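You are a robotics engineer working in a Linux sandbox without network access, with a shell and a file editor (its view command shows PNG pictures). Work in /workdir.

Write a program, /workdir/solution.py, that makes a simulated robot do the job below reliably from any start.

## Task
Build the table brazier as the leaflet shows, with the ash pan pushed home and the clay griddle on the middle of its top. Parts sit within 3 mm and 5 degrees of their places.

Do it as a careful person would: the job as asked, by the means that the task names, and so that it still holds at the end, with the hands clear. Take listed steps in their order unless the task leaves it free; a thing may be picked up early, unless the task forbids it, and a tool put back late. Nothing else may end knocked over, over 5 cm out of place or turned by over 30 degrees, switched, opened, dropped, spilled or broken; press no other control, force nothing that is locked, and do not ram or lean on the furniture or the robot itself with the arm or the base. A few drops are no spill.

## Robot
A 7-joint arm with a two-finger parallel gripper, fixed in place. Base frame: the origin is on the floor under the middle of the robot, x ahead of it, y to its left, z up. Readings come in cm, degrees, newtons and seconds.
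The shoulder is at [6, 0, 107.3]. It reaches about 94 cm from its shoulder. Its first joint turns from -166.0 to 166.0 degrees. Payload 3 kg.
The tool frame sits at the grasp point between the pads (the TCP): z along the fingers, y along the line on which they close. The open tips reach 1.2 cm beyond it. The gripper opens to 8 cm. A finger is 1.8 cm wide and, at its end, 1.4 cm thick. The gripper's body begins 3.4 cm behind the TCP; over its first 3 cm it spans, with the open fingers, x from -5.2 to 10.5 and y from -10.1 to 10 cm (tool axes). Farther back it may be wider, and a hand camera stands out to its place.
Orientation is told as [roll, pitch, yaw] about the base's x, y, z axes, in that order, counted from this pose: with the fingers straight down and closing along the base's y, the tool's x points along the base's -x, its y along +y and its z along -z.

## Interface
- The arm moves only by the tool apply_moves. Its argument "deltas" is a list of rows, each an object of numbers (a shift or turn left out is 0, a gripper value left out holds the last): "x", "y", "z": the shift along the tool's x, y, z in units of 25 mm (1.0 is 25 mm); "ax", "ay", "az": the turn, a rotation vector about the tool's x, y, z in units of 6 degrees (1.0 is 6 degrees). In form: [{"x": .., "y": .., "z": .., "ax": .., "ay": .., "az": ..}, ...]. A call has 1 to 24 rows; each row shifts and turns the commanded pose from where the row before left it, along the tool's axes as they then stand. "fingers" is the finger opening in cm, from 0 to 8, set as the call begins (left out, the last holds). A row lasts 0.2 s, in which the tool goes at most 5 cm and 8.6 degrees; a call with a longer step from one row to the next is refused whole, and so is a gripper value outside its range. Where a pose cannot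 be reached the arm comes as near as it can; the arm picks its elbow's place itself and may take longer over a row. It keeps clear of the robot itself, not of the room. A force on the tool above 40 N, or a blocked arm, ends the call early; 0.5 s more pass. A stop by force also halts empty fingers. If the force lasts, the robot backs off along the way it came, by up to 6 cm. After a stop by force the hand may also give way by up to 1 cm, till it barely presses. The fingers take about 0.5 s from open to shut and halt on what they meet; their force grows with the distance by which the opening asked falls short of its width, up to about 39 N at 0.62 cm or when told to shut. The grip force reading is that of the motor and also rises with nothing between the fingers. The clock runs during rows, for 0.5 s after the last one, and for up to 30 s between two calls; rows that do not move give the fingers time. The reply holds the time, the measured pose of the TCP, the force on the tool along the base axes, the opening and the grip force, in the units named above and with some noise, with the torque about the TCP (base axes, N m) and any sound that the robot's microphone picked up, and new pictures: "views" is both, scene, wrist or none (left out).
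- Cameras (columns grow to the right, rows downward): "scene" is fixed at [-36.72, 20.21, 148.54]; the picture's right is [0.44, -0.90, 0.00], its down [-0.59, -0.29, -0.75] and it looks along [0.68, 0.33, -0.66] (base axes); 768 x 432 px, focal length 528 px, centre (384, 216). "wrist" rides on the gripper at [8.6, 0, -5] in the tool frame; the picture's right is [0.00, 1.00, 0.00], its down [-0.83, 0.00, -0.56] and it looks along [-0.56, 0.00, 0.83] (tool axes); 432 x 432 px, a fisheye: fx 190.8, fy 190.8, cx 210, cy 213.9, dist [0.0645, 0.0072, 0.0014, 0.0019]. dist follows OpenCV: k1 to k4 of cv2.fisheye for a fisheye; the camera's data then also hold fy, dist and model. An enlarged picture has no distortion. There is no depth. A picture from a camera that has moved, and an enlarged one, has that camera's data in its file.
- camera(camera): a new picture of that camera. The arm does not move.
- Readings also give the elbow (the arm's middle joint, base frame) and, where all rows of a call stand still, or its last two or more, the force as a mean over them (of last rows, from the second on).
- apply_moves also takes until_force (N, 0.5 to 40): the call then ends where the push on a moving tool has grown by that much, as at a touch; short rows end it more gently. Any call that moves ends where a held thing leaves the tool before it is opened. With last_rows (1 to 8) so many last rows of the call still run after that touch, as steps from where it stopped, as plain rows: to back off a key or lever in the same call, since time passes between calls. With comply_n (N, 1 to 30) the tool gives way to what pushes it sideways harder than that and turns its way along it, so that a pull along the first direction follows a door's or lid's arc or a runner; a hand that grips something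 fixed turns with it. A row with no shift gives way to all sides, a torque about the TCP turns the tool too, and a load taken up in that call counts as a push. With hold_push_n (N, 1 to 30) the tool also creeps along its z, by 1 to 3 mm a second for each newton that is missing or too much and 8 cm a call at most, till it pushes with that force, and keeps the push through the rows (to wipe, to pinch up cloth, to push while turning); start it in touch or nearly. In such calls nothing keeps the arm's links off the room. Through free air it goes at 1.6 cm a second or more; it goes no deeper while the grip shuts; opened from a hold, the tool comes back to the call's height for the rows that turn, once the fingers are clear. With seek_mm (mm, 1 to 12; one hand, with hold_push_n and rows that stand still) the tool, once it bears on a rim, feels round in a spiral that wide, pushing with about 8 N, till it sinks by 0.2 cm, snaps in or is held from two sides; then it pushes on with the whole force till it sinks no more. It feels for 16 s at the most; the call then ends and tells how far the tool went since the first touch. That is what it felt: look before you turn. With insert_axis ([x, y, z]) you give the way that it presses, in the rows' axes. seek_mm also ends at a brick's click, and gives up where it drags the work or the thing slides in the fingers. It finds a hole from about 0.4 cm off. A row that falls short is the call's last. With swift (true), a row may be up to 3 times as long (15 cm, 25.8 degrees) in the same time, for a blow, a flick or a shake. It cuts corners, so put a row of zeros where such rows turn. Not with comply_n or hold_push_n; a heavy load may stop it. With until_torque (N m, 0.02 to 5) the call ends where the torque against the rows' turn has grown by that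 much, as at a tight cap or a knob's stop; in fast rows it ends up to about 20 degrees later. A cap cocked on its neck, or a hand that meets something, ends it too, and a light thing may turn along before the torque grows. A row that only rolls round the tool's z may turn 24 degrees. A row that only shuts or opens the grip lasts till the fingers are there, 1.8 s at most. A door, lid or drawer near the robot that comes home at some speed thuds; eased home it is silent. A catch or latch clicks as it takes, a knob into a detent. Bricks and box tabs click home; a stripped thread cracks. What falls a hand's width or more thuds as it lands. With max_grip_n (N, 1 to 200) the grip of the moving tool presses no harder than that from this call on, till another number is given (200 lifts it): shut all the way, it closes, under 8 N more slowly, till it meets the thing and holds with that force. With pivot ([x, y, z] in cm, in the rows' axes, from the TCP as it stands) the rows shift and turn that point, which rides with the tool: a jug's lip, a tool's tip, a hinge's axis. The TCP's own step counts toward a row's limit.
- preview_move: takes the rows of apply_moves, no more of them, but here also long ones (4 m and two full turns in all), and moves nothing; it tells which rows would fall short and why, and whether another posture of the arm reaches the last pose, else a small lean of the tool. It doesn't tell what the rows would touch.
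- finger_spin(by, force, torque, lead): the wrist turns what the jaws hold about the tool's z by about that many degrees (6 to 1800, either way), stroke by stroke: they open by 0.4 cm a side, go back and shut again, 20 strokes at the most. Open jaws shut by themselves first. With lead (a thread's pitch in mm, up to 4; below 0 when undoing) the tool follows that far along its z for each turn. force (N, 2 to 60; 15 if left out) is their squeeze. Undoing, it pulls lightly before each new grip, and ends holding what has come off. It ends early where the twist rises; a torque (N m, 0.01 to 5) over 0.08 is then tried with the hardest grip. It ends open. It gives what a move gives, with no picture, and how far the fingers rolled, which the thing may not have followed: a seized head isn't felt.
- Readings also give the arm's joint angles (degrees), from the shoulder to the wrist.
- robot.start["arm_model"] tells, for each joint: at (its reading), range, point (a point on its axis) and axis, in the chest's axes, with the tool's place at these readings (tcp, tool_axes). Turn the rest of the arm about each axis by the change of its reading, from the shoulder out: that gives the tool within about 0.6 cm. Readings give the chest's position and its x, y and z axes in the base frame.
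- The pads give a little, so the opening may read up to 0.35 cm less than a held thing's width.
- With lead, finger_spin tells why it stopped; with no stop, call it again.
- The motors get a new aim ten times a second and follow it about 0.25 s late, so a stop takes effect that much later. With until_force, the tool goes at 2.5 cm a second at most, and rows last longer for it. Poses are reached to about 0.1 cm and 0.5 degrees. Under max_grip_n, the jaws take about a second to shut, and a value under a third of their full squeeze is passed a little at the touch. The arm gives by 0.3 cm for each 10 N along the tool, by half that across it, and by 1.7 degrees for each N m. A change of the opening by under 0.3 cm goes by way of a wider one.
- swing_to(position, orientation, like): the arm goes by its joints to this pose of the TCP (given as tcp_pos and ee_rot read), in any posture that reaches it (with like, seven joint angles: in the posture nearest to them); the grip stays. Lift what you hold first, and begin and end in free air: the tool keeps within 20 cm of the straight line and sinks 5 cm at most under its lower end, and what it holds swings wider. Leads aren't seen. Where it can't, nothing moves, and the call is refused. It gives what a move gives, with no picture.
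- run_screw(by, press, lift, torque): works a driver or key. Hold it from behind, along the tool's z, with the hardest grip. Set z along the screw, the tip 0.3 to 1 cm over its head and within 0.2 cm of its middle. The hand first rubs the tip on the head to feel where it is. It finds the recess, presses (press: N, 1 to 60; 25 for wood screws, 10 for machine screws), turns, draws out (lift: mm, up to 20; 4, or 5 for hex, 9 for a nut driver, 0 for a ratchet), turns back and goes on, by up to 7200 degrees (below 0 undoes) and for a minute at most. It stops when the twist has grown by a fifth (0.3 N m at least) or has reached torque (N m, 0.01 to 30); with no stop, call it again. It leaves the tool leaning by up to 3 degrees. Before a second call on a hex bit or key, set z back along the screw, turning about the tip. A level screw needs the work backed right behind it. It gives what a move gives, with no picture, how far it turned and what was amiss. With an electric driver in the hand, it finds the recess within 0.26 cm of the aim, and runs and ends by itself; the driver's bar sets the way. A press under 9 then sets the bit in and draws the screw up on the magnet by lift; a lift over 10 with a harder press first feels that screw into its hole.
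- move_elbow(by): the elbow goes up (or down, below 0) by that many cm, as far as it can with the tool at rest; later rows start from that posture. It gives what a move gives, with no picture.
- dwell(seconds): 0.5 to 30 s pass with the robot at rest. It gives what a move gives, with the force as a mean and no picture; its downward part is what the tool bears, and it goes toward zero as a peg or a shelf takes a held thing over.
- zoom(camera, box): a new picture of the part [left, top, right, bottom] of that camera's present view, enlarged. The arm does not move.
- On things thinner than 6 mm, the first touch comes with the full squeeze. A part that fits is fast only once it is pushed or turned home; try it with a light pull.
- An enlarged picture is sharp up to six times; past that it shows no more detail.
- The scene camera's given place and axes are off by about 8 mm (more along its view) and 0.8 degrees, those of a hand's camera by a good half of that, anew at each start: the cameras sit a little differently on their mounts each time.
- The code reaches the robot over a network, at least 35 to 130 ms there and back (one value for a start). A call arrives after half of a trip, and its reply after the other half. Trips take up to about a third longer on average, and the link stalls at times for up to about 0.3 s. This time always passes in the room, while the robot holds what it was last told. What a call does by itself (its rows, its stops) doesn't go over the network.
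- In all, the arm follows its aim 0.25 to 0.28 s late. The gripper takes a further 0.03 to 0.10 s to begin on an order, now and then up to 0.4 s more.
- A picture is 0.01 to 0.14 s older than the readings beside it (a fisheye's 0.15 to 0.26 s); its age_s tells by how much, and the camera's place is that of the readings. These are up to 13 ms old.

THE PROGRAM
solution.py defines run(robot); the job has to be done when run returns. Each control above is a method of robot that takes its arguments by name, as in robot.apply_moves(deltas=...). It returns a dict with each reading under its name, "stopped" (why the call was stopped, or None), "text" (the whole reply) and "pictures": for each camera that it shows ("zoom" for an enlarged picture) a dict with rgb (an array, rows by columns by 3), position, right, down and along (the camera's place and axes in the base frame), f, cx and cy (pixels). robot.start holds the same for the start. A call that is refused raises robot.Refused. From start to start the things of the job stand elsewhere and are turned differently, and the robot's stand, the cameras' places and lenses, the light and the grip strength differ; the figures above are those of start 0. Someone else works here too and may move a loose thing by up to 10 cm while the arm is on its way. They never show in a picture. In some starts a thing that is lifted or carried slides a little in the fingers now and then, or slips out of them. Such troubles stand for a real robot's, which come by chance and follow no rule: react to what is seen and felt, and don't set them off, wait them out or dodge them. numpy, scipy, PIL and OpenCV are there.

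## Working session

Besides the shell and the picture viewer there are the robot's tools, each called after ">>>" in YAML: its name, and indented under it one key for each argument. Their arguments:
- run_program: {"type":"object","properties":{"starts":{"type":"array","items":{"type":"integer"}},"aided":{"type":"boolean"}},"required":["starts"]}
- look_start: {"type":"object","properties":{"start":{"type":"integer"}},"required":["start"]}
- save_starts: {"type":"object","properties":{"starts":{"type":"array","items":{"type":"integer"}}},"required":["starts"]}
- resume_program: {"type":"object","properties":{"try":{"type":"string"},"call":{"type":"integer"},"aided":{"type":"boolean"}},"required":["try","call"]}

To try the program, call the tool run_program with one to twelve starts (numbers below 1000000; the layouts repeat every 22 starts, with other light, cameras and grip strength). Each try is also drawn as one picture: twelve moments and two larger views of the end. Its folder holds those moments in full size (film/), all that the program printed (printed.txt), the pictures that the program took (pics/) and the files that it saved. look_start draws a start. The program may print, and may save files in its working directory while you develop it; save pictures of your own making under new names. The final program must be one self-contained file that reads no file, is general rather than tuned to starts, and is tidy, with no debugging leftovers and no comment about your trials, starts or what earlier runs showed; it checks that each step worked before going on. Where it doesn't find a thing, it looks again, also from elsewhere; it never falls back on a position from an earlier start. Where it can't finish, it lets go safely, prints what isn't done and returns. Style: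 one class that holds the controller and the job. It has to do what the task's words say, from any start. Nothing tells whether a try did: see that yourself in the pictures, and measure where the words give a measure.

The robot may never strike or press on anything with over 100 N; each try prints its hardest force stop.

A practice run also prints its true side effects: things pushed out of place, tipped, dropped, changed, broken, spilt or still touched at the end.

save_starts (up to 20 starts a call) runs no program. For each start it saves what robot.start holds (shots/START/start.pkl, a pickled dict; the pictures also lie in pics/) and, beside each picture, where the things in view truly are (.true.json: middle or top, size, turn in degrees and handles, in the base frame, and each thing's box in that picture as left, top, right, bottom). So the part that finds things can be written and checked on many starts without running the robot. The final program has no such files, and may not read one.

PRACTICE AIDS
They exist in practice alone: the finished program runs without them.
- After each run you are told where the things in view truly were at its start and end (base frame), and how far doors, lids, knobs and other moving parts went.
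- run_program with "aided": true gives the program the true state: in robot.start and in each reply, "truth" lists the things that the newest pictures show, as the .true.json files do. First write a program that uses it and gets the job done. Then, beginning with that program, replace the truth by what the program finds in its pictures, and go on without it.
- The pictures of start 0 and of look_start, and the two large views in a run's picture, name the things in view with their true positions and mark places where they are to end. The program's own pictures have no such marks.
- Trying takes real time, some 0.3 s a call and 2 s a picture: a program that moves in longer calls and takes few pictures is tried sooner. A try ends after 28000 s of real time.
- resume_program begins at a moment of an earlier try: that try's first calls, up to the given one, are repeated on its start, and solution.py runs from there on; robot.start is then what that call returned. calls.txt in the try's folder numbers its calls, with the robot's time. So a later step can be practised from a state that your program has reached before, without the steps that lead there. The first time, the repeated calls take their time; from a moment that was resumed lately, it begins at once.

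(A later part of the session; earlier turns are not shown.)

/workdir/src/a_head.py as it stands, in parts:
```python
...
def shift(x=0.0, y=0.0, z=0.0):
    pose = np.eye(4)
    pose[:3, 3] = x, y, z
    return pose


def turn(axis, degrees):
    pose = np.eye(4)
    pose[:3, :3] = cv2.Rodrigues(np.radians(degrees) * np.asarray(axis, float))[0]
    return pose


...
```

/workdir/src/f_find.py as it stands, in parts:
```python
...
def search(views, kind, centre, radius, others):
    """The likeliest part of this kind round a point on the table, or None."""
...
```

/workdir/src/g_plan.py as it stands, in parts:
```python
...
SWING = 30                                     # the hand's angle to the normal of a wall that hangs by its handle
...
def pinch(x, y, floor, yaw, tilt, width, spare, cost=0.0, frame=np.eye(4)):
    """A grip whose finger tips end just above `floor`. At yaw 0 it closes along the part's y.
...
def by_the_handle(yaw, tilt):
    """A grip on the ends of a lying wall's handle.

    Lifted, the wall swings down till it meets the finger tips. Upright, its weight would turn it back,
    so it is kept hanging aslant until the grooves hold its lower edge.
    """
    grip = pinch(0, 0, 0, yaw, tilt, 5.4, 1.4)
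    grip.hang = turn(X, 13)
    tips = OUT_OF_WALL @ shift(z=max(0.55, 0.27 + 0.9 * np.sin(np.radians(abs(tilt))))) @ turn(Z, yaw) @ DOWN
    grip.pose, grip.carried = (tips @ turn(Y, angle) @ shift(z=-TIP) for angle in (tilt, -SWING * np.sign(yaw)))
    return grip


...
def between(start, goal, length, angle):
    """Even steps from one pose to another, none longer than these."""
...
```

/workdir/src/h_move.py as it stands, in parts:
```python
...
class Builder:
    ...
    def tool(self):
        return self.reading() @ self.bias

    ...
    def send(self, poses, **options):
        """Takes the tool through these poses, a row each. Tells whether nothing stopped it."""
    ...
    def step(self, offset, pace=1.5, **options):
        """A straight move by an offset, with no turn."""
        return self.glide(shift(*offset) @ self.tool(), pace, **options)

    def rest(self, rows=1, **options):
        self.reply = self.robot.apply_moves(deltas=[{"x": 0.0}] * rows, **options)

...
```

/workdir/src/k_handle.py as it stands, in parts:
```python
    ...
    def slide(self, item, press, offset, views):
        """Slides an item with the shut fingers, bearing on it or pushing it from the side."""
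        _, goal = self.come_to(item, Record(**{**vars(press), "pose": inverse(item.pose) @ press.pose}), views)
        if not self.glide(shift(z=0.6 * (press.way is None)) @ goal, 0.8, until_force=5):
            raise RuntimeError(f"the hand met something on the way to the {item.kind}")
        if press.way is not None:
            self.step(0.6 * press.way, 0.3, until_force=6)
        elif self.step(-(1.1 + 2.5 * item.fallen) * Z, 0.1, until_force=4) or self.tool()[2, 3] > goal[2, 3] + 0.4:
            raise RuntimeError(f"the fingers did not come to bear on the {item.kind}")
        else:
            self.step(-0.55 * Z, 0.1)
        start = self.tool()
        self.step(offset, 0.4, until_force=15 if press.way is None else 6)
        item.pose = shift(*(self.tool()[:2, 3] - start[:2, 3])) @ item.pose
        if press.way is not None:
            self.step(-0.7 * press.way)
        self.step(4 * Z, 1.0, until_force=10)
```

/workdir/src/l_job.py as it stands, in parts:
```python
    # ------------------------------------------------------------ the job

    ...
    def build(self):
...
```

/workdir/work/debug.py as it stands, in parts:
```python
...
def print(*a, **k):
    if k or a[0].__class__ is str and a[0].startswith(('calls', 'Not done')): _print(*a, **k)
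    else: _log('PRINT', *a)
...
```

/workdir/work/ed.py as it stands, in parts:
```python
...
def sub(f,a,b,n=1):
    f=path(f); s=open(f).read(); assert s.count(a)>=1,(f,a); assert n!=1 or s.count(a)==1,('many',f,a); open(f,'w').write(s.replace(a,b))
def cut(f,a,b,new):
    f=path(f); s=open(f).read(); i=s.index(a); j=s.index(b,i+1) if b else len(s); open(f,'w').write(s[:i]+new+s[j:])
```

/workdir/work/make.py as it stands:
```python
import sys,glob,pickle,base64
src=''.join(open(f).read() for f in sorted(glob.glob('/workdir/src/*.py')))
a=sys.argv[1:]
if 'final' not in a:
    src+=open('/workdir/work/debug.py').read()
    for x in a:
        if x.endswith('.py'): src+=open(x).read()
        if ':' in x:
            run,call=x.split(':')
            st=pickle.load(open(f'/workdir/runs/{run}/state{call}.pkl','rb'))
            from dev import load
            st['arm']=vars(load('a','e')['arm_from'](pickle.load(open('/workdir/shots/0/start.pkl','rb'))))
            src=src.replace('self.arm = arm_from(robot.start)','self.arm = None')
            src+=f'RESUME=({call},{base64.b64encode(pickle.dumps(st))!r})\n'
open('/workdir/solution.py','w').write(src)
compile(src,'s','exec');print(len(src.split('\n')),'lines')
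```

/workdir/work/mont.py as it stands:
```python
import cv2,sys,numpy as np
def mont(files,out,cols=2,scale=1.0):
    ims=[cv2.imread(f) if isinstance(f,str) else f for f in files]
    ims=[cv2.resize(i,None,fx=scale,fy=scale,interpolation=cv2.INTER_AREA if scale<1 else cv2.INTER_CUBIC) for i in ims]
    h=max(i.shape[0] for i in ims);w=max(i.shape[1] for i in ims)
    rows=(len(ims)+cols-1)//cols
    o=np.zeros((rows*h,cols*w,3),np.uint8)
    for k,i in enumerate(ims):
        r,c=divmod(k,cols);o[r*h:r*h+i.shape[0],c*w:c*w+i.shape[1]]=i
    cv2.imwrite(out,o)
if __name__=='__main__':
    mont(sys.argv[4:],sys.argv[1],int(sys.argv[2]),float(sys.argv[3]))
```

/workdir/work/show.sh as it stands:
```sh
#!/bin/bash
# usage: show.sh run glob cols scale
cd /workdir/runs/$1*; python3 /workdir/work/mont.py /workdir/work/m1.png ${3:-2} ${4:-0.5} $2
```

```bash
cd /workdir; awk '/ROUND call 132/,/INSTALL draught/' runs/038_start304/log.txt | sed 's/T \[[^]]*\]//; s/q \[[^]]*\]//' | grep -v '@ (' | cut -c1-170 | head -70; work/show.sh 038_start304 'd01[2-6]*.jpg' 2 0.5
```

```text
ROUND call 132
   #133 t300.5 apply24 {} (-2.40 15.41 14.49 | -3.2 -6.0 95.7) F [-0.2, 0.2, -0.6]  w 0.0 27.5   
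   #134 t304.2 apply15 {} (-2.79 14.47 14.42 | -0.2 -4.9 -20.3) F [0.5, 0.4, 0.4]  w 0.0 27.2   
   #135 t305.0 apply1 {'views': 'wrist'} (-2.75 14.46 14.40 | -0.2 -4.9 -20.2) F [-0.25, -0.21, -0.44]  w 0.0 27.0 q   
REMEASURE handle wall True (-0.52 9.69 2.44 | 105.0 -0.1 -162.8) change (-0.00 0.00 0.02 | 0.0 0.1 -0.2) err [-0.  -0.1 -0.1] tilt 105/105 d018_re_handle_wall
SLIDE handle wall (-2.48 16.82 3.92 | 0.0 20.0 -105.0) [-4.  0.  0.] 
   #137 t315.6 apply24 {'fingers': 0.0} (-2.42 16.41 14.54 | -13.0 1.6 165.2) F [-0.4, 0.1, 0.9]  w 0.0 27.5   
   #138 t318.9 apply13 {'fingers': 0.0} (-2.55 16.77 10.06 | 0.2 20.0 -105.0) F [-0.8, -0.2, -0.1]  w 0.0 27.4   
   #139 t319.7 apply1 {'views': 'wrist'} (-2.54 16.76 10.10 | 0.1 20.0 -105.1) F [0.21, -0.17, 0.02]  w 0.0 27.3 q   
REMEASURE handle wall True (-0.53 9.70 2.47 | 105.1 -0.2 -162.9) change (0.00 0.02 0.01 | 0.1 -0.1 0.2) err [-0.  -0.1 -0.1] tilt 105/105 d019_re_handle_wall
   #141 t323.0 apply7 {'until_force': 5} (-2.42 17.02 4.43 | 0.1 20.0 -105.1) F [0.3, 0.2, 0.4]  w 0.0 27.6   
   #142 t325.4 apply11 {'until_force': 4} (-2.28 16.98 3.99 | 0.0 19.6 -105.1) F [-0.1, -0.5, -0.7]  w 0.0 27.5  stopped in row 9: the force on the tool changed by as muc
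   #143 t327.2 apply6 {} (-2.27 17.06 3.97 | 0.1 19.9 -105.1) F [-0.2, -0.1, 9.5]  w 0.0 27.5 q   
   #144 t329.3 apply11 {'until_force': 15} (-4.02 17.05 4.00 | 0.1 19.9 -105.1) F [-0.4, -0.5, 0.4]  w 0.0 27.4  stopped in row 7: the force on the tool changed by as muc
   #145 t331.5 apply4 {'until_force': 10} (-3.90 17.08 7.94 | 0.1 19.9 -105.1) F [-0.4, -0.7, 0.4]  w 0.0 27.9 q   
ROUND call 145
   #146 t337.4 apply24 {} (-4.12 15.49 14.55 | -4.0 -6.4 80.6) F [-0.3, 0.2, -0.8]  w 0.0 27.2   
   #147 t340.6 apply13 {} (-4.56 14.21 14.54 | -0.1 -4.7 -19.1) F [0.1, 0.1, -0.6]  w 0.0 27.5   
   #148 t341.5 apply1 {'views': 'wrist'} (-4.57 14.22 14.55 | -0.1 -4.7 -18.9) F [-0.23, 0.17, -0.08]  w 0.0 28.1 q   
REMEASURE handle wall True (-1.73 9.85 2.47 | 105.0 -0.1 -161.4) change (-0.57 -0.00 -0.01 | -0.1 1.4 -0.5) err [-0.  -0.1 -0.1] tilt 105/105 d020_re_handle_wall
SLIDE handle wall (-3.85 16.93 3.94 | 0.0 20.0 -105.0) [-4.  0.  0.] 
   #150 t352.2 apply24 {'fingers': 0.0} (-3.93 16.47 14.57 | -13.3 1.8 165.6) F [-0.7, -0.4, 0.8]  w 0.0 27.5   
   #151 t355.4 apply13 {'fingers': 0.0} (-3.84 17.18 10.07 | 0.2 20.2 -105.0) F [0.1, 0.1, 0.1]  w 0.0 27.2   
   #152 t356.3 apply1 {'views': 'wrist'} (-3.86 17.16 10.09 | 0.1 20.2 -105.1) F [-0.13, 0.27, -0.07]  w 0.0 27.2 q   
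REMEASURE handle wall True (-1.73 9.87 2.46 | 105.2 -0.2 -161.5) change (-0.01 -0.00 0.02 | 0.2 -0.0 0.1) err [-0.  -0.1 -0.1] tilt 105/105 d021_re_handle_wall
   #154 t359.6 apply7 {'until_force': 5} (-3.84 16.91 4.44 | 0.0 19.7 -105.1) F [0.1, -0.5, 1.1]  w 0.0 27.9   
   #155 t362.1 apply11 {'until_force': 4} (-3.67 17.04 4.00 | 0.0 19.7 -105.1) F [-0.1, 0.0, 0.7]  w 0.0 27.6  stopped in row 9: the force on the tool changed by as much 
   #156 t363.9 apply6 {} (-3.72 17.07 3.99 | 0.0 20.0 -105.1) F [-1.1, -1.0, 9.5]  w 0.0 28.0 q   
   #157 t366.2 apply11 {'until_force': 15} (-5.84 17.02 3.99 | 0.2 20.1 -105.1) F [-0.2, -0.3, 0.9]  w 0.0 27.7  stopped in row 8: the force on the tool changed by as muc
   #158 t368.4 apply4 {'until_force': 10} (-5.82 17.08 7.92 | 0.2 20.1 -105.1) F [-0.6, 0.1, -0.7]  w 0.0 27.2 q   
ROUND call 158
   #159 t374.3 apply24 {} (-5.79 15.49 14.62 | -4.2 -6.5 81.6) F [0.0, -0.8, 0.2]  w 0.0 27.7   
   #160 t377.6 apply13 {} (-6.21 14.29 14.67 | -0.0 -4.9 -17.9) F [-0.3, 0.4, 0.2]  w 0.0 27.2   
   #161 t378.4 apply1 {'views': 'wrist'} (-6.19 14.29 14.66 | -0.0 -4.9 -17.8) F [0.06, -0.13, -0.27]  w 0.0 27.3 q   
REMEASURE handle wall True (-3.38 10.02 2.47 | 105.2 -0.1 -159.8) change (-0.51 0.02 0.04 | 0.0 1.6 -0.5) err [ 0.  -0.  -0.1] tilt 105/105 d022_re_handle_wall
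SLIDE handle wall (-5.68 17.04 3.91 | 0.0 20.0 -105.0) [-1.9 -0.5  0. ] 
   #163 t389.1 apply24 {'fingers': 0.0} (-5.70 16.45 14.56 | -13.4 2.1 166.4) F [0.6, 0.0, 0.0]  w 0.0 27.6   
   #164 t392.3 apply13 {'fingers': 0.0} (-5.57 17.23 9.90 | 0.3 19.8 -104.9) F [-0.6, -1.2, -0.3]  w 0.0 27.7   
   #165 t393.2 apply1 {'views': 'wrist'} (-5.58 17.14 9.88 | 0.3 19.8 -105.0) F [-0.1, -0.08, -0.32]  w 0.0 27.3 q   
REMEASURE handle wall True (-3.37 10.02 2.47 | 105.1 -0.1 -159.9) change (-0.01 -0.00 -0.00 | -0.2 -0.1 0.0) err [ 0.  -0.  -0.1] tilt 105/105 d023_re_handle_wall
   #167 t396.4 apply7 {'until_force': 5} (-5.78 16.92 4.44 | -0.2 19.9 -105.2) F [-0.1, 0.7, 0.4]  w 0.0 27.3   
   #168 t398.7 apply11 {'until_force': 4} (-5.73 17.04 3.98 | -0.2 19.9 -105.2) F [0.3, 0.5, -0.5]  w 0.0 28.1  stopped in row 8: the force on the tool changed by as much
   #169 t400.6 apply6 {} (-5.76 17.22 3.98 | -0.1 20.1 -105.1) F [0.9, 0.7, 7.3]  w 0.0 27.0 q   
   #170 t402.4 apply6 {'until_force': 15} (-7.57 16.63 3.98 | 0.0 20.2 -105.1) F [1.7, 0.9, 6.8]  w 0.0 27.3 q   
   #171 t404.6 apply4 {'until_force': 10} (-7.72 16.63 7.47 | -0.2 19.9 -105.2) F [-0.7, 0.4, -1.1]  w 0.0 27.3 q   
ROUND call 171
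   #172 t410.5 apply24 {} (-7.35 15.01 14.53 | -3.9 -6.8 82.7) F [-0.4, 0.0, -0.2]  w 0.0 27.5   
   #173 t413.7 apply13 {} (-7.58 13.87 14.43 | 0.2 -4.6 -16.7) F [-0.6, 0.0, 0.1]  w 0.0 27.4   
   #174 t414.6 apply1 {'views': 'wrist'} (-7.58 13.86 14.42 | 0.2 -4.7 -16.5) F [-0.07, 0.0, -0.41]  w 0.0 27.5 q   
REMEASURE handle wall True (-4.54 9.77 2.45 | 105.2 -0.1 -158.0) change (-0.72 0.01 0.10 | 0.1 1.8 -0.5) err [ 0.  -0.1 -0.1] tilt 105/105 d024_re_handle_wall
TAKE handle wall (-0.00 1.74 7.38 | -0.0 60.0 90.0) open 6.800000000000001 scoop 62 short 0.0
   #176 t426.1 apply24 {'fingers': 6.8} (-8.61 10.49 16.03 | -4.2 -1.9 156.7) F [-0.5, 0.4, 0.3]  w 6.78 0.0   
   #177 t430.5 apply19 {'fingers': 6.8} (-6.71 15.75 8.72 | -0.1 16.6 -68.0) F [-0.5, -0.8, 0.0]  w 6.78 0.1   
   #178 t431.4 apply1 {'views': 'wrist'} (-6.70 15.72 8.70 | 0.0 16.6 -68.1) F [-0.1, -0.27, 0.08]  w 6.78 0.0 q   
REMEASURE handle wall True (-4.55 9.76 2.44 | 104.8 -0.0 -158.0) change (0.02 -0.01 -0.00 | -0.3 -0.0 -0.1) err [-0.  -0.1 -0.1] tilt 105/105 d025_re_handle_wall
   #180 t433.9 apply3 {'until_force': 6} (-7.11 15.71 5.00 | 0.3 16.9 -67.5) F [-0.3, -0.9, -1.0]  w 6.78 0.0 q   
   #181 t435.9 apply7 {'until_force': 5} (-7.03 15.85 2.48 | 0.3 16.9 -67.5) F [0.5, -0.1, 0.6]  w 6.77 0.1   
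   #182 t437.5 apply4 {'fingers': 0.0} (-7.07 15.81 2.47 | 0.2 16.9 -67.6) F [-0.09, -0.63, 2.61]  w 5.26 38.4 q   
   #183 t440.8 apply13 {'until_force': 15} (-6.96 15.74 8.34 | 0.2 17.0 -67.6) F [0.0, 0.1, -2.2]  w 5.25 37.6   
   #184 t441.7 apply1 {'views': 'wrist'} (-6.94 15.74 8.33 | 0.2 17.0 -67.6) F [-0.13, 0.28, -2.58]  w 5.25 37.7 q   
SIGHT handle wall base (0.00 -0.00 0.00 | 0.0 0.0 0.0) item (-4.66 9.94 4.53 | 73.3 0.1 -157.7) from grip (0.37 -0.05 0.11 | 0.0 -30.4 0.0) ['0.55/147'] err [-0.1 -0.  -0
   route -2.0 47
   #185 t462.6 apply24 {'until_force': 5} (-9.27 0.15 43.36 | 48.2 56.1 -126.0) F [0.0, -1.2, -2.0]  w 5.2 36.7   
   #186 t474.8 apply15 {'until_force': 5} (-6.95 0.04 19.52 | 0.2 77.2 179.9) F [-0.3, -0.3, -1.9]  w 5.19 36.2   
   #187 t475.6 apply1 {'views': 'wrist'} (-6.93 0.02 19.53 | 0.3 77.2 180.0) F [-0.06, 0.0, -2.12]  w 5.19 36.5 q   
   BASE (0.01 -0.00 -0.01 | -0.0 -0.0 0.3) 0.58/560
SIGHT handle wall base (0.01 -0.00 -0.01 | -0.0 -0.0 0.3) item (-4.31 -0.08 12.23 | -5.9 -0.2 89.7) from grip (-0.12 0.07 0.18 | 0.3 -11.3 0.2) ['0.70/127', '0.70/127', '
   #190 t483.4 apply12 {'until_force': 6} (-6.59 0.15 19.00 | 0.4 58.5 -179.8) F [0.2, 0.0, -1.9]  w 5.19 36.0   
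   #191 t484.3 apply1 {'until_force': 6} (-6.72 0.13 19.08 | 0.3 58.5 -179.8) F [0.3, -1.0, -2.4]  w 5.19 36.6 q   
   #192 t487.1 apply11 {'until_force': 3} (-6.82 0.18 18.37 | 0.3 58.5 -179.8) F [0.5, -0.1, -1.6]  w 5.19 36.0   
```

View /workdir/work/m1.png

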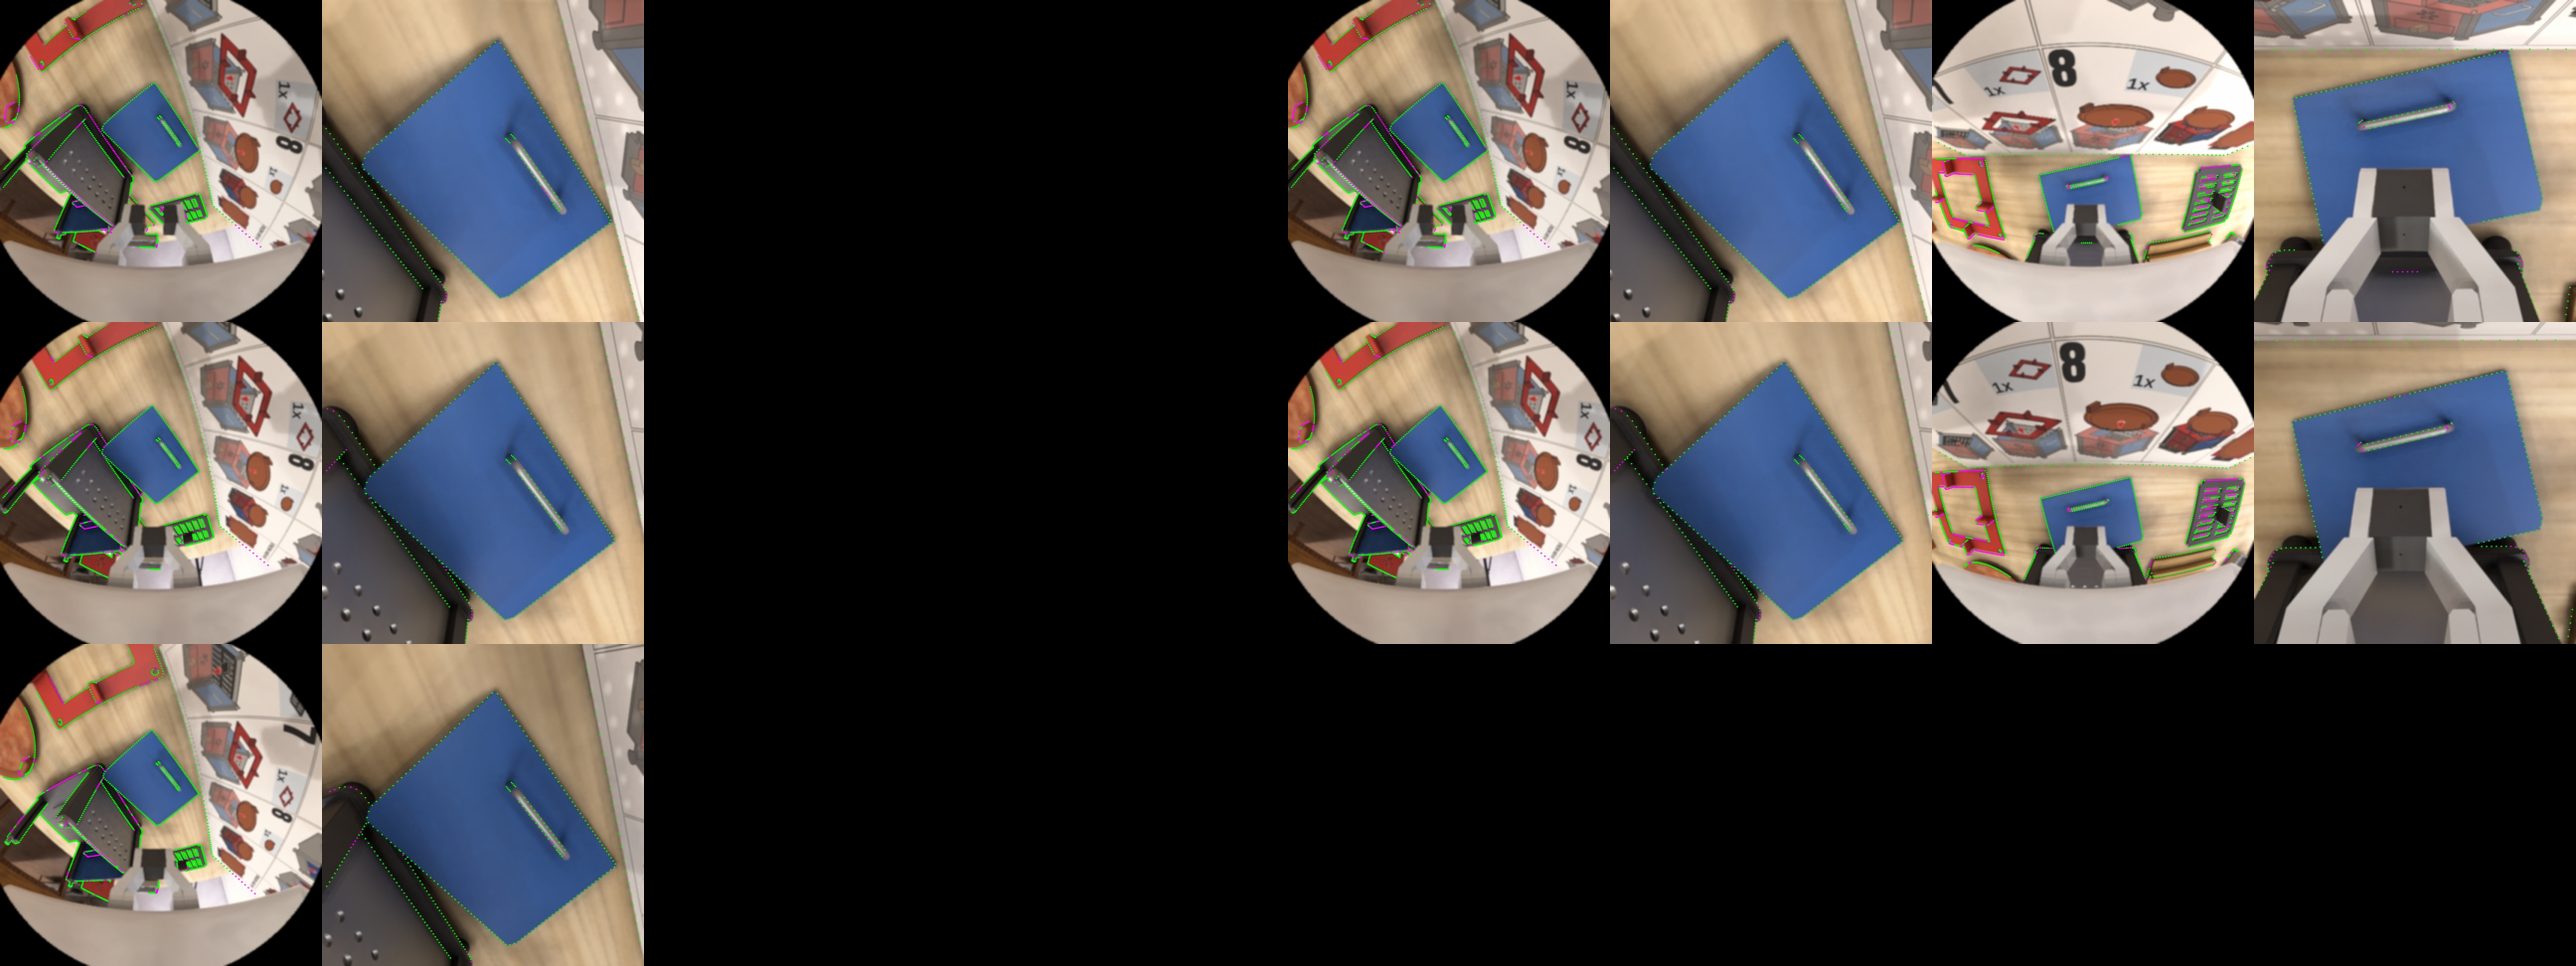

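```bash
cd /workdir/work; cat ed.py; python3 - <<'P'
from ed import *
cut('k','''        if press.way is not None:
            self.step(0.6 * press.way''','''    # ------------------------------------------------------------ the job''','''        if press.way is not None:
            self.step(0.6 * press.way, 0.3, until_force=6)
        elif self.step(-(1.1 + 2.5 * item.fallen) * Z, 0.1, until_force=4) or self.tool()[2, 3] > goal[2, 3] + 0.4:
            raise RuntimeError(f"the fingers did not come to bear on the {item.kind}")
        start = self.tool()
        if press.way is None:
            self.rest(3, **self.bearing_down(7))
            self.step(offset, 0.4, **self.bearing_down(7))
        else:
            self.step(offset, 0.4, until_force=6)
        item.pose = shift(*(self.tool()[:2, 3] - start[:2, 3])) @ item.pose
        if press.way is not None:
            self.step(-0.7 * press.way)
        self.step(4 * Z, 1.0, until_force=10)

''') if 0 else None
P
grep -n "the job" ../src/k_handle.py ../src/l_job.py; cat xsweep.py | head -30
```

```text
import glob
def path(f): return f if '/' in f else glob.glob('/workdir/src/'+f+'*')[0]
def sub(f,a,b,n=1):
    f=path(f); s=open(f).read(); assert s.count(a)>=1,(f,a); assert n!=1 or s.count(a)==1,('many',f,a); open(f,'w').write(s.replace(a,b))
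def cut(f,a,b,new):
    f=path(f); s=open(f).read(); i=s.index(a); j=s.index(b,i+1) if b else len(s); open(f,'w').write(s[:i]+new+s[j:])
../src/l_job.py:1:    # ------------------------------------------------------------ the job
class _Stop(BaseException): pass
def EXPERIMENT(b):
    def enter(place):
        item = b.held
        b.sight()
        for off, opts in ((0.2, dict(hold_push_n=2)), (-0.2, dict(hold_push_n=2, until_force=3)), (0.2, dict(hold_push_n=1.5, comply_n=2)), (-0.2, dict(until_force=3)), (0.2, dict(until_force=2)), (0.2, dict(hold_push_n=1, until_force=2))):
            mouth = shift(z=ENTRIES[item.kind]) @ b.base.pose @ place
            b.servo(shift(z=0.4) @ mouth @ shift(y=off))
            b.step(-1.05 * Z, 0.08, until_force=3)
            _log('SWEEP', off, opts)
            start = b.tool()
            if 'hold_push_n' in opts: opts['insert_axis'] = [float(v) for v in -start[2, :3]]
            dz = 0 if 'hold_push_n' in opts else 0.012
            try:
                b.send([shift(*mouth[:3, 1] * -np.sign(off) * 0.04 * n - Z * dz * n) @ start for n in range(1, 11)], **opts)
                _log('      @', _rel(item.pose)); _log(b.reply['text'][-300:].replace('\n', ' '))
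            except b.robot.Refused as e: _log('REFUSED', e)
            b.step(-0.6 * Z, 0.1, until_force=4)
            b.step((mouth[2, 3] + 0.6 - item.pose[2, 3]) * Z, 0.4)
            b.sight()
        raise _Stop
    b.enter = enter
    try: b.build()
    except _Stop: pass
```

```bash
cd /workdir/work; python3 - <<'P'
from ed import *
sub('k','''        else:
            self.step(-0.55 * Z, 0.1)
        start = self.tool()
        self.step(offset, 0.4, until_force=15 if press.way is None else 6)
''','''        start = self.tool()
        if press.way is None:
            self.bear([start] * 3, 7)
            self.bear(between(self.tool(), shift(*offset) @ self.tool(), 0.4, 6), 7)
        else:
            self.step(offset, 0.4, until_force=6)
''')
sub('k','''            start = self.tool()
            self.send([shift(*length * way) @ start for length in (0.04, 0.08, 0.12)],
                      hold_push_n=2, insert_axis=(-start[2, :3]).tolist())
''','''            self.bear([shift(*length * way) @ self.tool() for length in (0.04, 0.08, 0.12)], 2)
''')
sub('h','''    def rest(self''','''    def bear(self, poses, force):
        """Takes the tool through these poses while it keeps pressing down with this force."""
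        return self.send(poses, hold_push_n=force, insert_axis=(-self.tool()[2, :3]).tolist())

    def rest(self''')
P
cat > xslide.py <<'P'
class _Stop(BaseException): pass
def EXPERIMENT(b):
    def fit_in(place): raise _Stop
    b.fit_in = fit_in
    try: b.build()
    except _Stop: pass
P
python3 make.py 038_start304:94 xslide.py
```

```text
2117 lines
```

>>> resume_program:
  try: "038_start304"
  call: 94
  aided: true

```text
start 304: the program ran to its end; ended at 350 s after 63 calls; force stops 0; side effects: br side1 is still touched; picture: runs/040_start304/film.png
truly, at the start (base frame, cm): pierced wall middle [52.9, 48.4, 79.3], turned 0.0 degrees; handle wall middle [52.9, 51.7, 79.3], turned 0.0 degrees; handle wall middle [34.8, 70.0, 75.5], turned -167.0 degrees; draught wall middle [52.8, 45.1, 79.3], turned 0.0 degrees; ash pan middle [70.0, 47.8, 75.7], turned -27.0 degrees; fire grate middle [57.9, 67.5, 75.5], turned -88.0 degrees; pot frame middle [11.0, 67.5, 75.0], turned 0.0 degrees; clay griddle middle [13.0, 49.0, 75.5], turned 20.0 degrees; wall rack middle [52.9, 51.2, 75.1], turned 0.0 degrees; brazier base middle [33.5, 54.1, 79.9], turned 0.0 degrees
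truly, at the end (base frame, cm): pierced wall middle [33.6, 62.1, 80.3], turned 0.0 degrees; handle wall middle [40.3, 55.5, 80.3], turned -90.0 degrees; handle wall middle [27.2, 69.6, 79.3], turned -160.0 degrees; draught wall middle [52.8, 45.1, 79.3], turned 0.0 degrees; ash pan middle [70.0, 47.8, 75.7], turned -27.0 degrees; fire grate middle [57.9, 67.5, 75.5], turned -88.0 degrees; pot frame middle [11.0, 67.5, 75.0], turned 0.0 degrees; clay griddle middle [13.0, 49.0, 75.5], turned 20.0 degrees; brazier leaflet middle [36.5, 85.4, 87.3], turned 0.0 degrees; brazier base middle [33.5, 54.1, 79.9], turned 0.0 degrees; wall rack middle [52.9, 51.2, 75.1], turned 0.0 degrees; ring bracket middle [-11.1, 57.6, 75.7], turned 4.0 degrees; hinge fork middle [-10.7, 47.5, 76.8], turned 0.0 degrees
calls 157 t 350.1 real 101 cpu 27
```

```bash
cd /workdir; cat work/lg.sh; work/lg.sh 040_start304 'INSTALL handle' 70 150 | grep -v "REMEAS\|ROUND"
```

```text
#!/bin/bash
# usage: lg.sh runprefix [from-regex] [lines] [width]; calls are joined with the held pose
cd /workdir/runs/$1*; python3 - "$2" "${3:-80}" "${4:-200}" <<'P'
import sys,re
L=[]
for l in open('log.txt').read().split('\n'):
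    if re.match(r'  File|    [a-z~^]| {6,}[~^]',l) or "'views'" in l: continue
    l=re.sub(r'; the commanded pose.*?one| T \[.*?\]| q +(?=$| )| q \[.*?\]|: the force on the tool changed by as.*|apply|\{\}|\'','',l).replace('until_force','uf').replace('the force on the tool changed by as much as asked','F').replace('stopped in row','STOP')
    if l.startswith('      @') and L: L[-1]=re.sub(r'\(.*?\)','@'+l[8:],L[-1],count=1)
    else: L.append(re.sub(' +',' ',l))
k=next((i for i,l in enumerate(L) if re.search(sys.argv[1],l)),0)
print('\n'.join(l[:int(sys.argv[3])] for l in L[k:k+int(sys.argv[2])]))
P
INSTALL handle wall call 95 cpu 0
 #96 t189.5 6 (0.29 14.98 14.18 | -0.2 -5.4 -22.3) F [0.4, -0.4, 0.2] w 1.32 0.2
SLIDE handle wall (0.72 17.54 3.92 | 0.0 20.0 -90.0) [-0.5 -1.9 0. ] 
 #99 t201.7 24 {fingers: 0.0} (0.79 16.77 14.41 | -11.9 -2.0 164.2) F [-0.3, 1.0, -0.1] w 0.01 27.6 
 #100 t205.4 15 {fingers: 0.0} (0.72 17.49 10.08 | 0.3 20.1 -89.9) F [-0.7, 0.1, -0.1] w 0.01 27.7 
 #103 t209.5 7 {uf: 5} (0.73 17.81 4.58 | -0.3 20.3 -90.2) F [-0.1, 0.0, 0.8] w 0.01 27.4 
 #104 t211.9 11 {uf: 4} (0.79 17.89 3.98 | -0.3 20.2 -90.2) F [0.1, 0.0, 0.9] w 0.01 27.7 STOP 9
 #105 t213.2 3 {hold_push_n: 7, insert_axis: [-0.3462614460941053, 0.0045098967845347135, 0.938127215136525]} (0.72 17.83 3.93 | -0.2 20.4 -90.2) F [-
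 #106 t214.8 5 {hold_push_n: 7, insert_axis: [-0.34953362857940024, 0.0028672529830414913, 0.9369194316228309]} (0.19 16.04 3.94 | -0.2 20.5 -90.2) F 
 #107 t217.1 5 {uf: 10} (0.30 15.94 7.47 | -0.2 20.1 -90.1) F [0.7, -0.4, -0.7] w 0.01 27.7
 #108 t222.9 24 (0.15 14.22 14.63 | -3.3 -6.0 99.5) F [-0.1, 0.0, 0.7] w 0.01 26.7 
 #109 t226.8 16 (-0.38 13.10 14.64 | -0.2 -4.9 -22.3) F [-0.1, 0.4, -0.1] w 0.01 27.4 
SLIDE handle wall (0.26 16.32 3.93 | 0.0 20.0 -90.0) [-3.9 1. 0. ] 
 #112 t237.7 24 {fingers: 0.0} (0.32 15.17 14.47 | -11.1 -1.6 164.6) F [0.4, 0.4, 0.2] w 0.01 27.5 
 #113 t241.3 15 {fingers: 0.0} (0.46 16.43 9.82 | 0.1 20.0 -89.9) F [0.3, 0.7, -0.4] w 0.01 27.2 
 #116 t245.3 7 {uf: 5} (0.12 16.32 4.60 | 0.1 20.0 -90.0) F [-0.8, 0.2, 0.5] w 0.01 27.3 
 #117 t247.9 11 {uf: 4} (0.09 16.30 3.99 | 0.1 20.0 -90.0) F [-0.1, 0.1, 0.0] w 0.01 27.5 STOP 10
 #118 t249.2 3 {hold_push_n: 7, insert_axis: [-0.34325524367549365, -0.0014905525974780952, 0.9392409786323378]} (0.11 16.33 3.98 | 0.1 20.1 -90.0) F 
 #119 t252.0 11 {hold_push_n: 7, insert_axis: [-0.34489400685441335, -0.001489630735869062, 0.9386404556784129]} (-3.51 17.37 3.89 | 0.5 20.2 -89.9) F
 #120 t254.3 5 {uf: 10} (-3.72 17.40 7.38 | -0.1 20.0 -90.1) F [-0.4, 0.5, 0.0] w 0.01 27.7
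 #121 t260.2 24 (-3.34 15.83 14.61 | -3.1 -6.2 96.7) F [0.2, 0.0, 0.5] w 0.01 27.6 
 #122 t263.9 15 (-3.66 14.73 14.65 | 0.1 -5.1 -19.5) F [-0.8, 0.2, -0.3] w 0.01 27.3 
SLIDE handle wall (-2.79 17.31 3.90 | 0.0 20.0 -90.0) [-4. 0. -0.] 
 #125 t274.4 24 {fingers: 0.0} (-2.80 16.57 14.60 | -11.7 -1.6 166.0) F [0.0, 0.2, 0.2] w 0.01 27.7 
 #126 t278.1 15 {fingers: 0.0} (-2.62 17.59 9.89 | 0.1 19.7 -89.7) F [-0.5, -1.0, 0.0] w 0.01 27.7 
 #129 t282.1 7 {uf: 5} (-2.83 17.35 4.53 | -0.2 20.4 -89.9) F [0.3, 0.4, 1.2] w 0.01 27.5 
 #130 t284.4 12 {uf: 4} (-2.82 17.28 3.99 | -0.2 20.4 -89.9) F [-0.7, 0.2, 0.8] w 0.01 27.7 STOP 8
 #131 t285.6 3 {hold_push_n: 7, insert_axis: [-0.3497731716521796, 0.00368870201010628, 0.9368271568810631]} (-2.81 17.30 3.98 | -0.1 20.5 -89.9) F [-
 #132 t288.3 10 {hold_push_n: 7, insert_axis: [-0.3514088882747715, 0.0020528293830824338, 0.9362198348320835]} (-6.67 17.33 3.92 | 0.0 20.3 -90.0) F 
 #133 t290.6 5 {uf: 10} (-6.77 17.29 7.43 | 0.0 20.3 -90.0) F [-0.1, 0.4, -1.3] w 0.01 27.6
 #134 t296.4 24 (-6.44 15.85 14.67 | -3.3 -6.2 97.7) F [-0.6, 0.3, -1.2] w 0.01 27.3 
 #135 t300.0 15 (-6.81 14.87 14.54 | -0.2 -4.8 -17.4) F [-0.3, 0.7, -0.2] w 0.01 27.5 
SLIDE handle wall (-9.62 14.77 2.47 | -0.0 0.0 75.0) [-1. -1.7 0. ] 
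 #138 t308.3 13 {fingers: 0.0} (-9.71 14.89 8.59 | -0.0 -0.1 75.0) F [1.3, -0.2, 1.5] w 0.01 27.9 
 #141 t312.4 7 {uf: 5} (-9.47 14.71 3.10 | -0.0 -0.1 75.3) F [-0.1, 0.3, 0.5] w 0.01 27.7 
 #142 t315.0 11 {uf: 4} (-9.51 14.82 2.56 | -0.1 -0.1 75.3) F [0.1, -0.3, 2.1] w 0.01 27.3 STOP 10
 #143 t316.2 3 {hold_push_n: 7, insert_axis: [0.0002652422887021853, 0.00203037481366328, 0.999997903610125]} (-9.52 14.85 2.47 | -0.2 -0.1 75.2) F [1
 #144 t317.9 5 {hold_push_n: 7, insert_axis: [0.00026561361886347305, 0.003775693791573636, 0.9999928367672432]} (-10.49 13.31 2.45 | -0.2 -0.3 75.4) 
 #145 t320.1 4 {uf: 10} (-10.54 12.98 5.96 | -0.1 0.2 75.0) F [-0.2, 0.5, 0.3] w 0.01 27.7
 #146 t324.0 15 (-6.89 13.40 14.69 | 0.4 -4.7 -17.6) F [0.1, 0.3, 0.5] w 0.01 27.6 
TAKE handle wall (-0.00 1.63 7.38 | -0.0 60.0 90.0) open 6.800000000000001 scoop 54 short 0.0
 #149 t335.0 24 {fingers: 6.8} (-6.75 14.04 13.16 | -2.7 -0.4 167.3) F [-0.2, 0.2, -0.1] w 6.78 0.1 
 #150 t339.1 17 {fingers: 6.8} (-6.85 15.24 8.29 | -0.2 8.5 -70.0) F [0.8, -0.3, 0.3] w 6.78 0.0 
 #153 t342.3 3 {uf: 6} (-6.57 14.96 4.93 | 0.2 9.5 -70.0) F [0.4, -0.1, 0.6] w 6.78 0.2
 #154 t344.3 7 {uf: 5} (-6.60 14.97 2.43 | 0.2 9.5 -70.0) F [0.0, -0.5, 1.5] w 6.78 0.7 
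 #155 t346.0 4 {fingers: 0.0} (-6.63 14.98 2.44 | 0.1 9.5 -70.0) F [-0.16, 0.22, -0.02] w 5.23 38.1
 #156 t349.2 13 {uf: 15} @(-5.09 10.66 2.71 | 50.5 0.1 -160.1) F [-0.3, 0.1, -2.7] w 5.2 37.5 
SIGHT handle wall base (0.00 0.00 0.00 | 0.0 0.0 0.0) item (-5.42 11.39 1.60 | 40.8 -0.1 -160.3) from grip (-0.28 -0.03 0.31 | 0.2 9.6 0.2) [0.81/162]
```

```bash
cd /workdir; python3 - <<'P'
import glob,re
for d in sorted(glob.glob('runs/0[34]*')):
    if d<'runs/030': continue
    try: L=open(d+'/log.txt').read().split('\n')
    except: continue
    for i,l in enumerate(L):
        if l.startswith('TAKE handle') and 'open 6.8' in l:
            out=[];g=''
            for m in L[i+1:i+60]:
                if m.startswith(('ROUND','AGAIN')): break
                if "'fingers': 0.0" in m: g=re.search(r'w (\S+ \S+)',m)[1]+' z'+re.search(r'\(\S+ \S+ (\S+) \|',m)[1]+' Fz'+re.search(r'F \[.*?, .*?, (.*?)\]',m)[1]
                if m.startswith('SIGHT'): out.append(re.search(r'from grip \((\S+) \S+ (\S+) \| \S+ (\S+)',m).groups())
                if m.startswith('RAISE'): out.append(m[9:50])
            sc=re.search(r'scoop (\d+)',l)[1]
            print(d[5:],'sc',sc,g,' '.join('('+' '.join(o)+')' if isinstance(o,tuple) else o for o in out[:3]))
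P
```

```text
035_start112 sc 54 5.22 34.1 z2.37 Fz0.58 (-0.03 0.01 2.0) (-0.13 0.10 2.0)
035_start113 sc 30 5.24 37.6 z2.88 Fz-0.08 (0.28 -0.14 1.0) (0.01 0.12 1.1) (-0.01 0.13 0.8)
035_start115 sc 62 5.21 39.1 z2.54 Fz0.49 (0.21 0.13 -17.1) (-0.15 0.18 -2.8)
037_start203 sc 62 5.21 29.0 z2.60 Fz-0.06 (-0.35 0.41 8.9) travel forced drop
037_start203 sc 46  take the hand met something on the way to
037_start203 sc 46 5.23 29.2 z6.78 Fz0.17 (-0.02 -0.01 0.1) (0.02 0.13 -3.5)
037_start204 sc 30 5.24 27.4 z2.51 Fz0.2 (-0.04 -0.06 -0.6) (0.02 0.07 -4.9) (0.04 0.06 -5.8)
037_start204 sc 62 5.21 27.9 z2.56 Fz-0.02 (-0.12 0.14 4.6) travel the handle wall slipped out of the
037_start204 sc 38 5.22 28.1 z3.77 Fz-0.18 (-0.16 0.21 1.6) (-0.14 0.20 1.5) (-0.16 0.23 0.7)
037_start205 sc 38 5.24 23.9 z2.44 Fz0.19 (-0.22 0.28 6.4) travel forced drop
037_start205 sc 62 5.22 24.3 z2.57 Fz0.12 (-0.22 0.24 8.4) (-0.18 0.17 9.2)
037_start207 sc 30 5.23 20.0 z2.34 Fz0.14 glide the handle wall slipped out of the 
037_start207 sc 30 5.25 19.8 z2.36 Fz-0.02 glide the handle wall slipped out of the 
037_start207 sc 38 5.26 20.1 z2.35 Fz1.83 (0.16 0.24 -7.0) (0.16 0.31 -8.2) (0.15 0.31 -7.7)
038_start300 sc 62 5.2 34.1 z2.45 Fz-0.09 (0.22 0.16 -3.2) (0.05 0.46 6.2)
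038_start301 sc 30 5.26 21.2 z2.36 Fz0.1 glide the handle wall slipped out of the 
038_start301 sc 30 5.26 20.9 z2.39 Fz0.18 glide the handle wall slipped out of the 
038_start301 sc 38 5.3 21.3 z2.78 Fz0.16 (-0.14 0.31 11.2) (-0.15 0.35 10.8) (-0.10 0.37 8.6)
038_start302 sc 38 5.19 36.6 z2.48 Fz0.54 (-0.20 0.24 4.2) (-0.10 0.13 4.0) (-0.06 0.11 3.3)
038_start303 sc 46 5.25 26.1 z2.39 Fz0.11 (0.03 0.01 0.6) (-0.08 0.13 0.1)
038_start304 sc 62 5.26 38.4 z2.47 Fz2.61 (0.37 0.11 -30.4) (-0.12 0.18 -11.3)
038_start305 sc 62 5.2 32.5 z2.54 Fz0.17 (0.04 0.05 -1.8) (-0.14 0.15 -1.6) (-0.07 0.13 -1.8)
038_start306 sc 30 5.25 39.5 z3.73 Fz0.06 (0.54 0.20 -30.2) (0.40 0.17 -29.5) (0.40 0.16 -29.5)
038_start306 sc 62 5.2 38.8 z2.48 Fz-0.13 (0.51 0.16 -31.1) (0.54 0.14 -31.2) (0.61 0.08 -31.1)
038_start307 sc 46 5.22 39.1 z2.37 Fz0.1 (0.73 -0.06 -20.9) (0.07 0.33 -7.5) (0.05 0.36 -8.2)
038_start308 sc 54 5.23 30.4 z2.43 Fz0.05 (0.05 0.02 12.2) (-0.07 0.11 13.2)
038_start309 sc 54 5.21 36.9 z2.64 Fz0.16 (-0.10 0.23 -0.7) (-0.20 0.31 10.6) (-0.18 0.29 10.5)
038_start310 sc 62 5.21 26.1 z2.50 Fz-0.11 (0.00 0.11 6.4) (-0.11 0.18 8.3) (-0.12 0.20 7.6)
038_start311 sc 62 5.17 35.9 z3.02 Fz0.09 (0.32 0.21 -19.1) (0.23 0.26 -18.9) (0.34 0.18 -18.2)
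040_start304 sc 54 5.23 38.1 z2.44 Fz-0.02 (-0.28 0.31 9.6)
```

```bash
cd /workdir/work; python3 - <<'P'
from ed import *
sub('g','''    so it is kept hanging aslant until the grooves hold its lower edge.
    """
    grip = pinch(0, 0, 0, yaw, tilt, 5.4, 1.4)
    grip.hang = turn(X, 13)
''','''    so it is kept hanging aslant until the grooves hold its lower edge. If it meets them early, it pries itself out.
    """
    grip, swing = pinch(0, 0, 0, yaw, tilt, 5.4, 1.4), SWING + tilt * np.sign(yaw)
    grip.hang, grip.cost = turn(X, 13), abs(swing - 46) / 60 + 0.6 * (swing < 35)
''')
P
python3 make.py
```

```text
2110 lines
```

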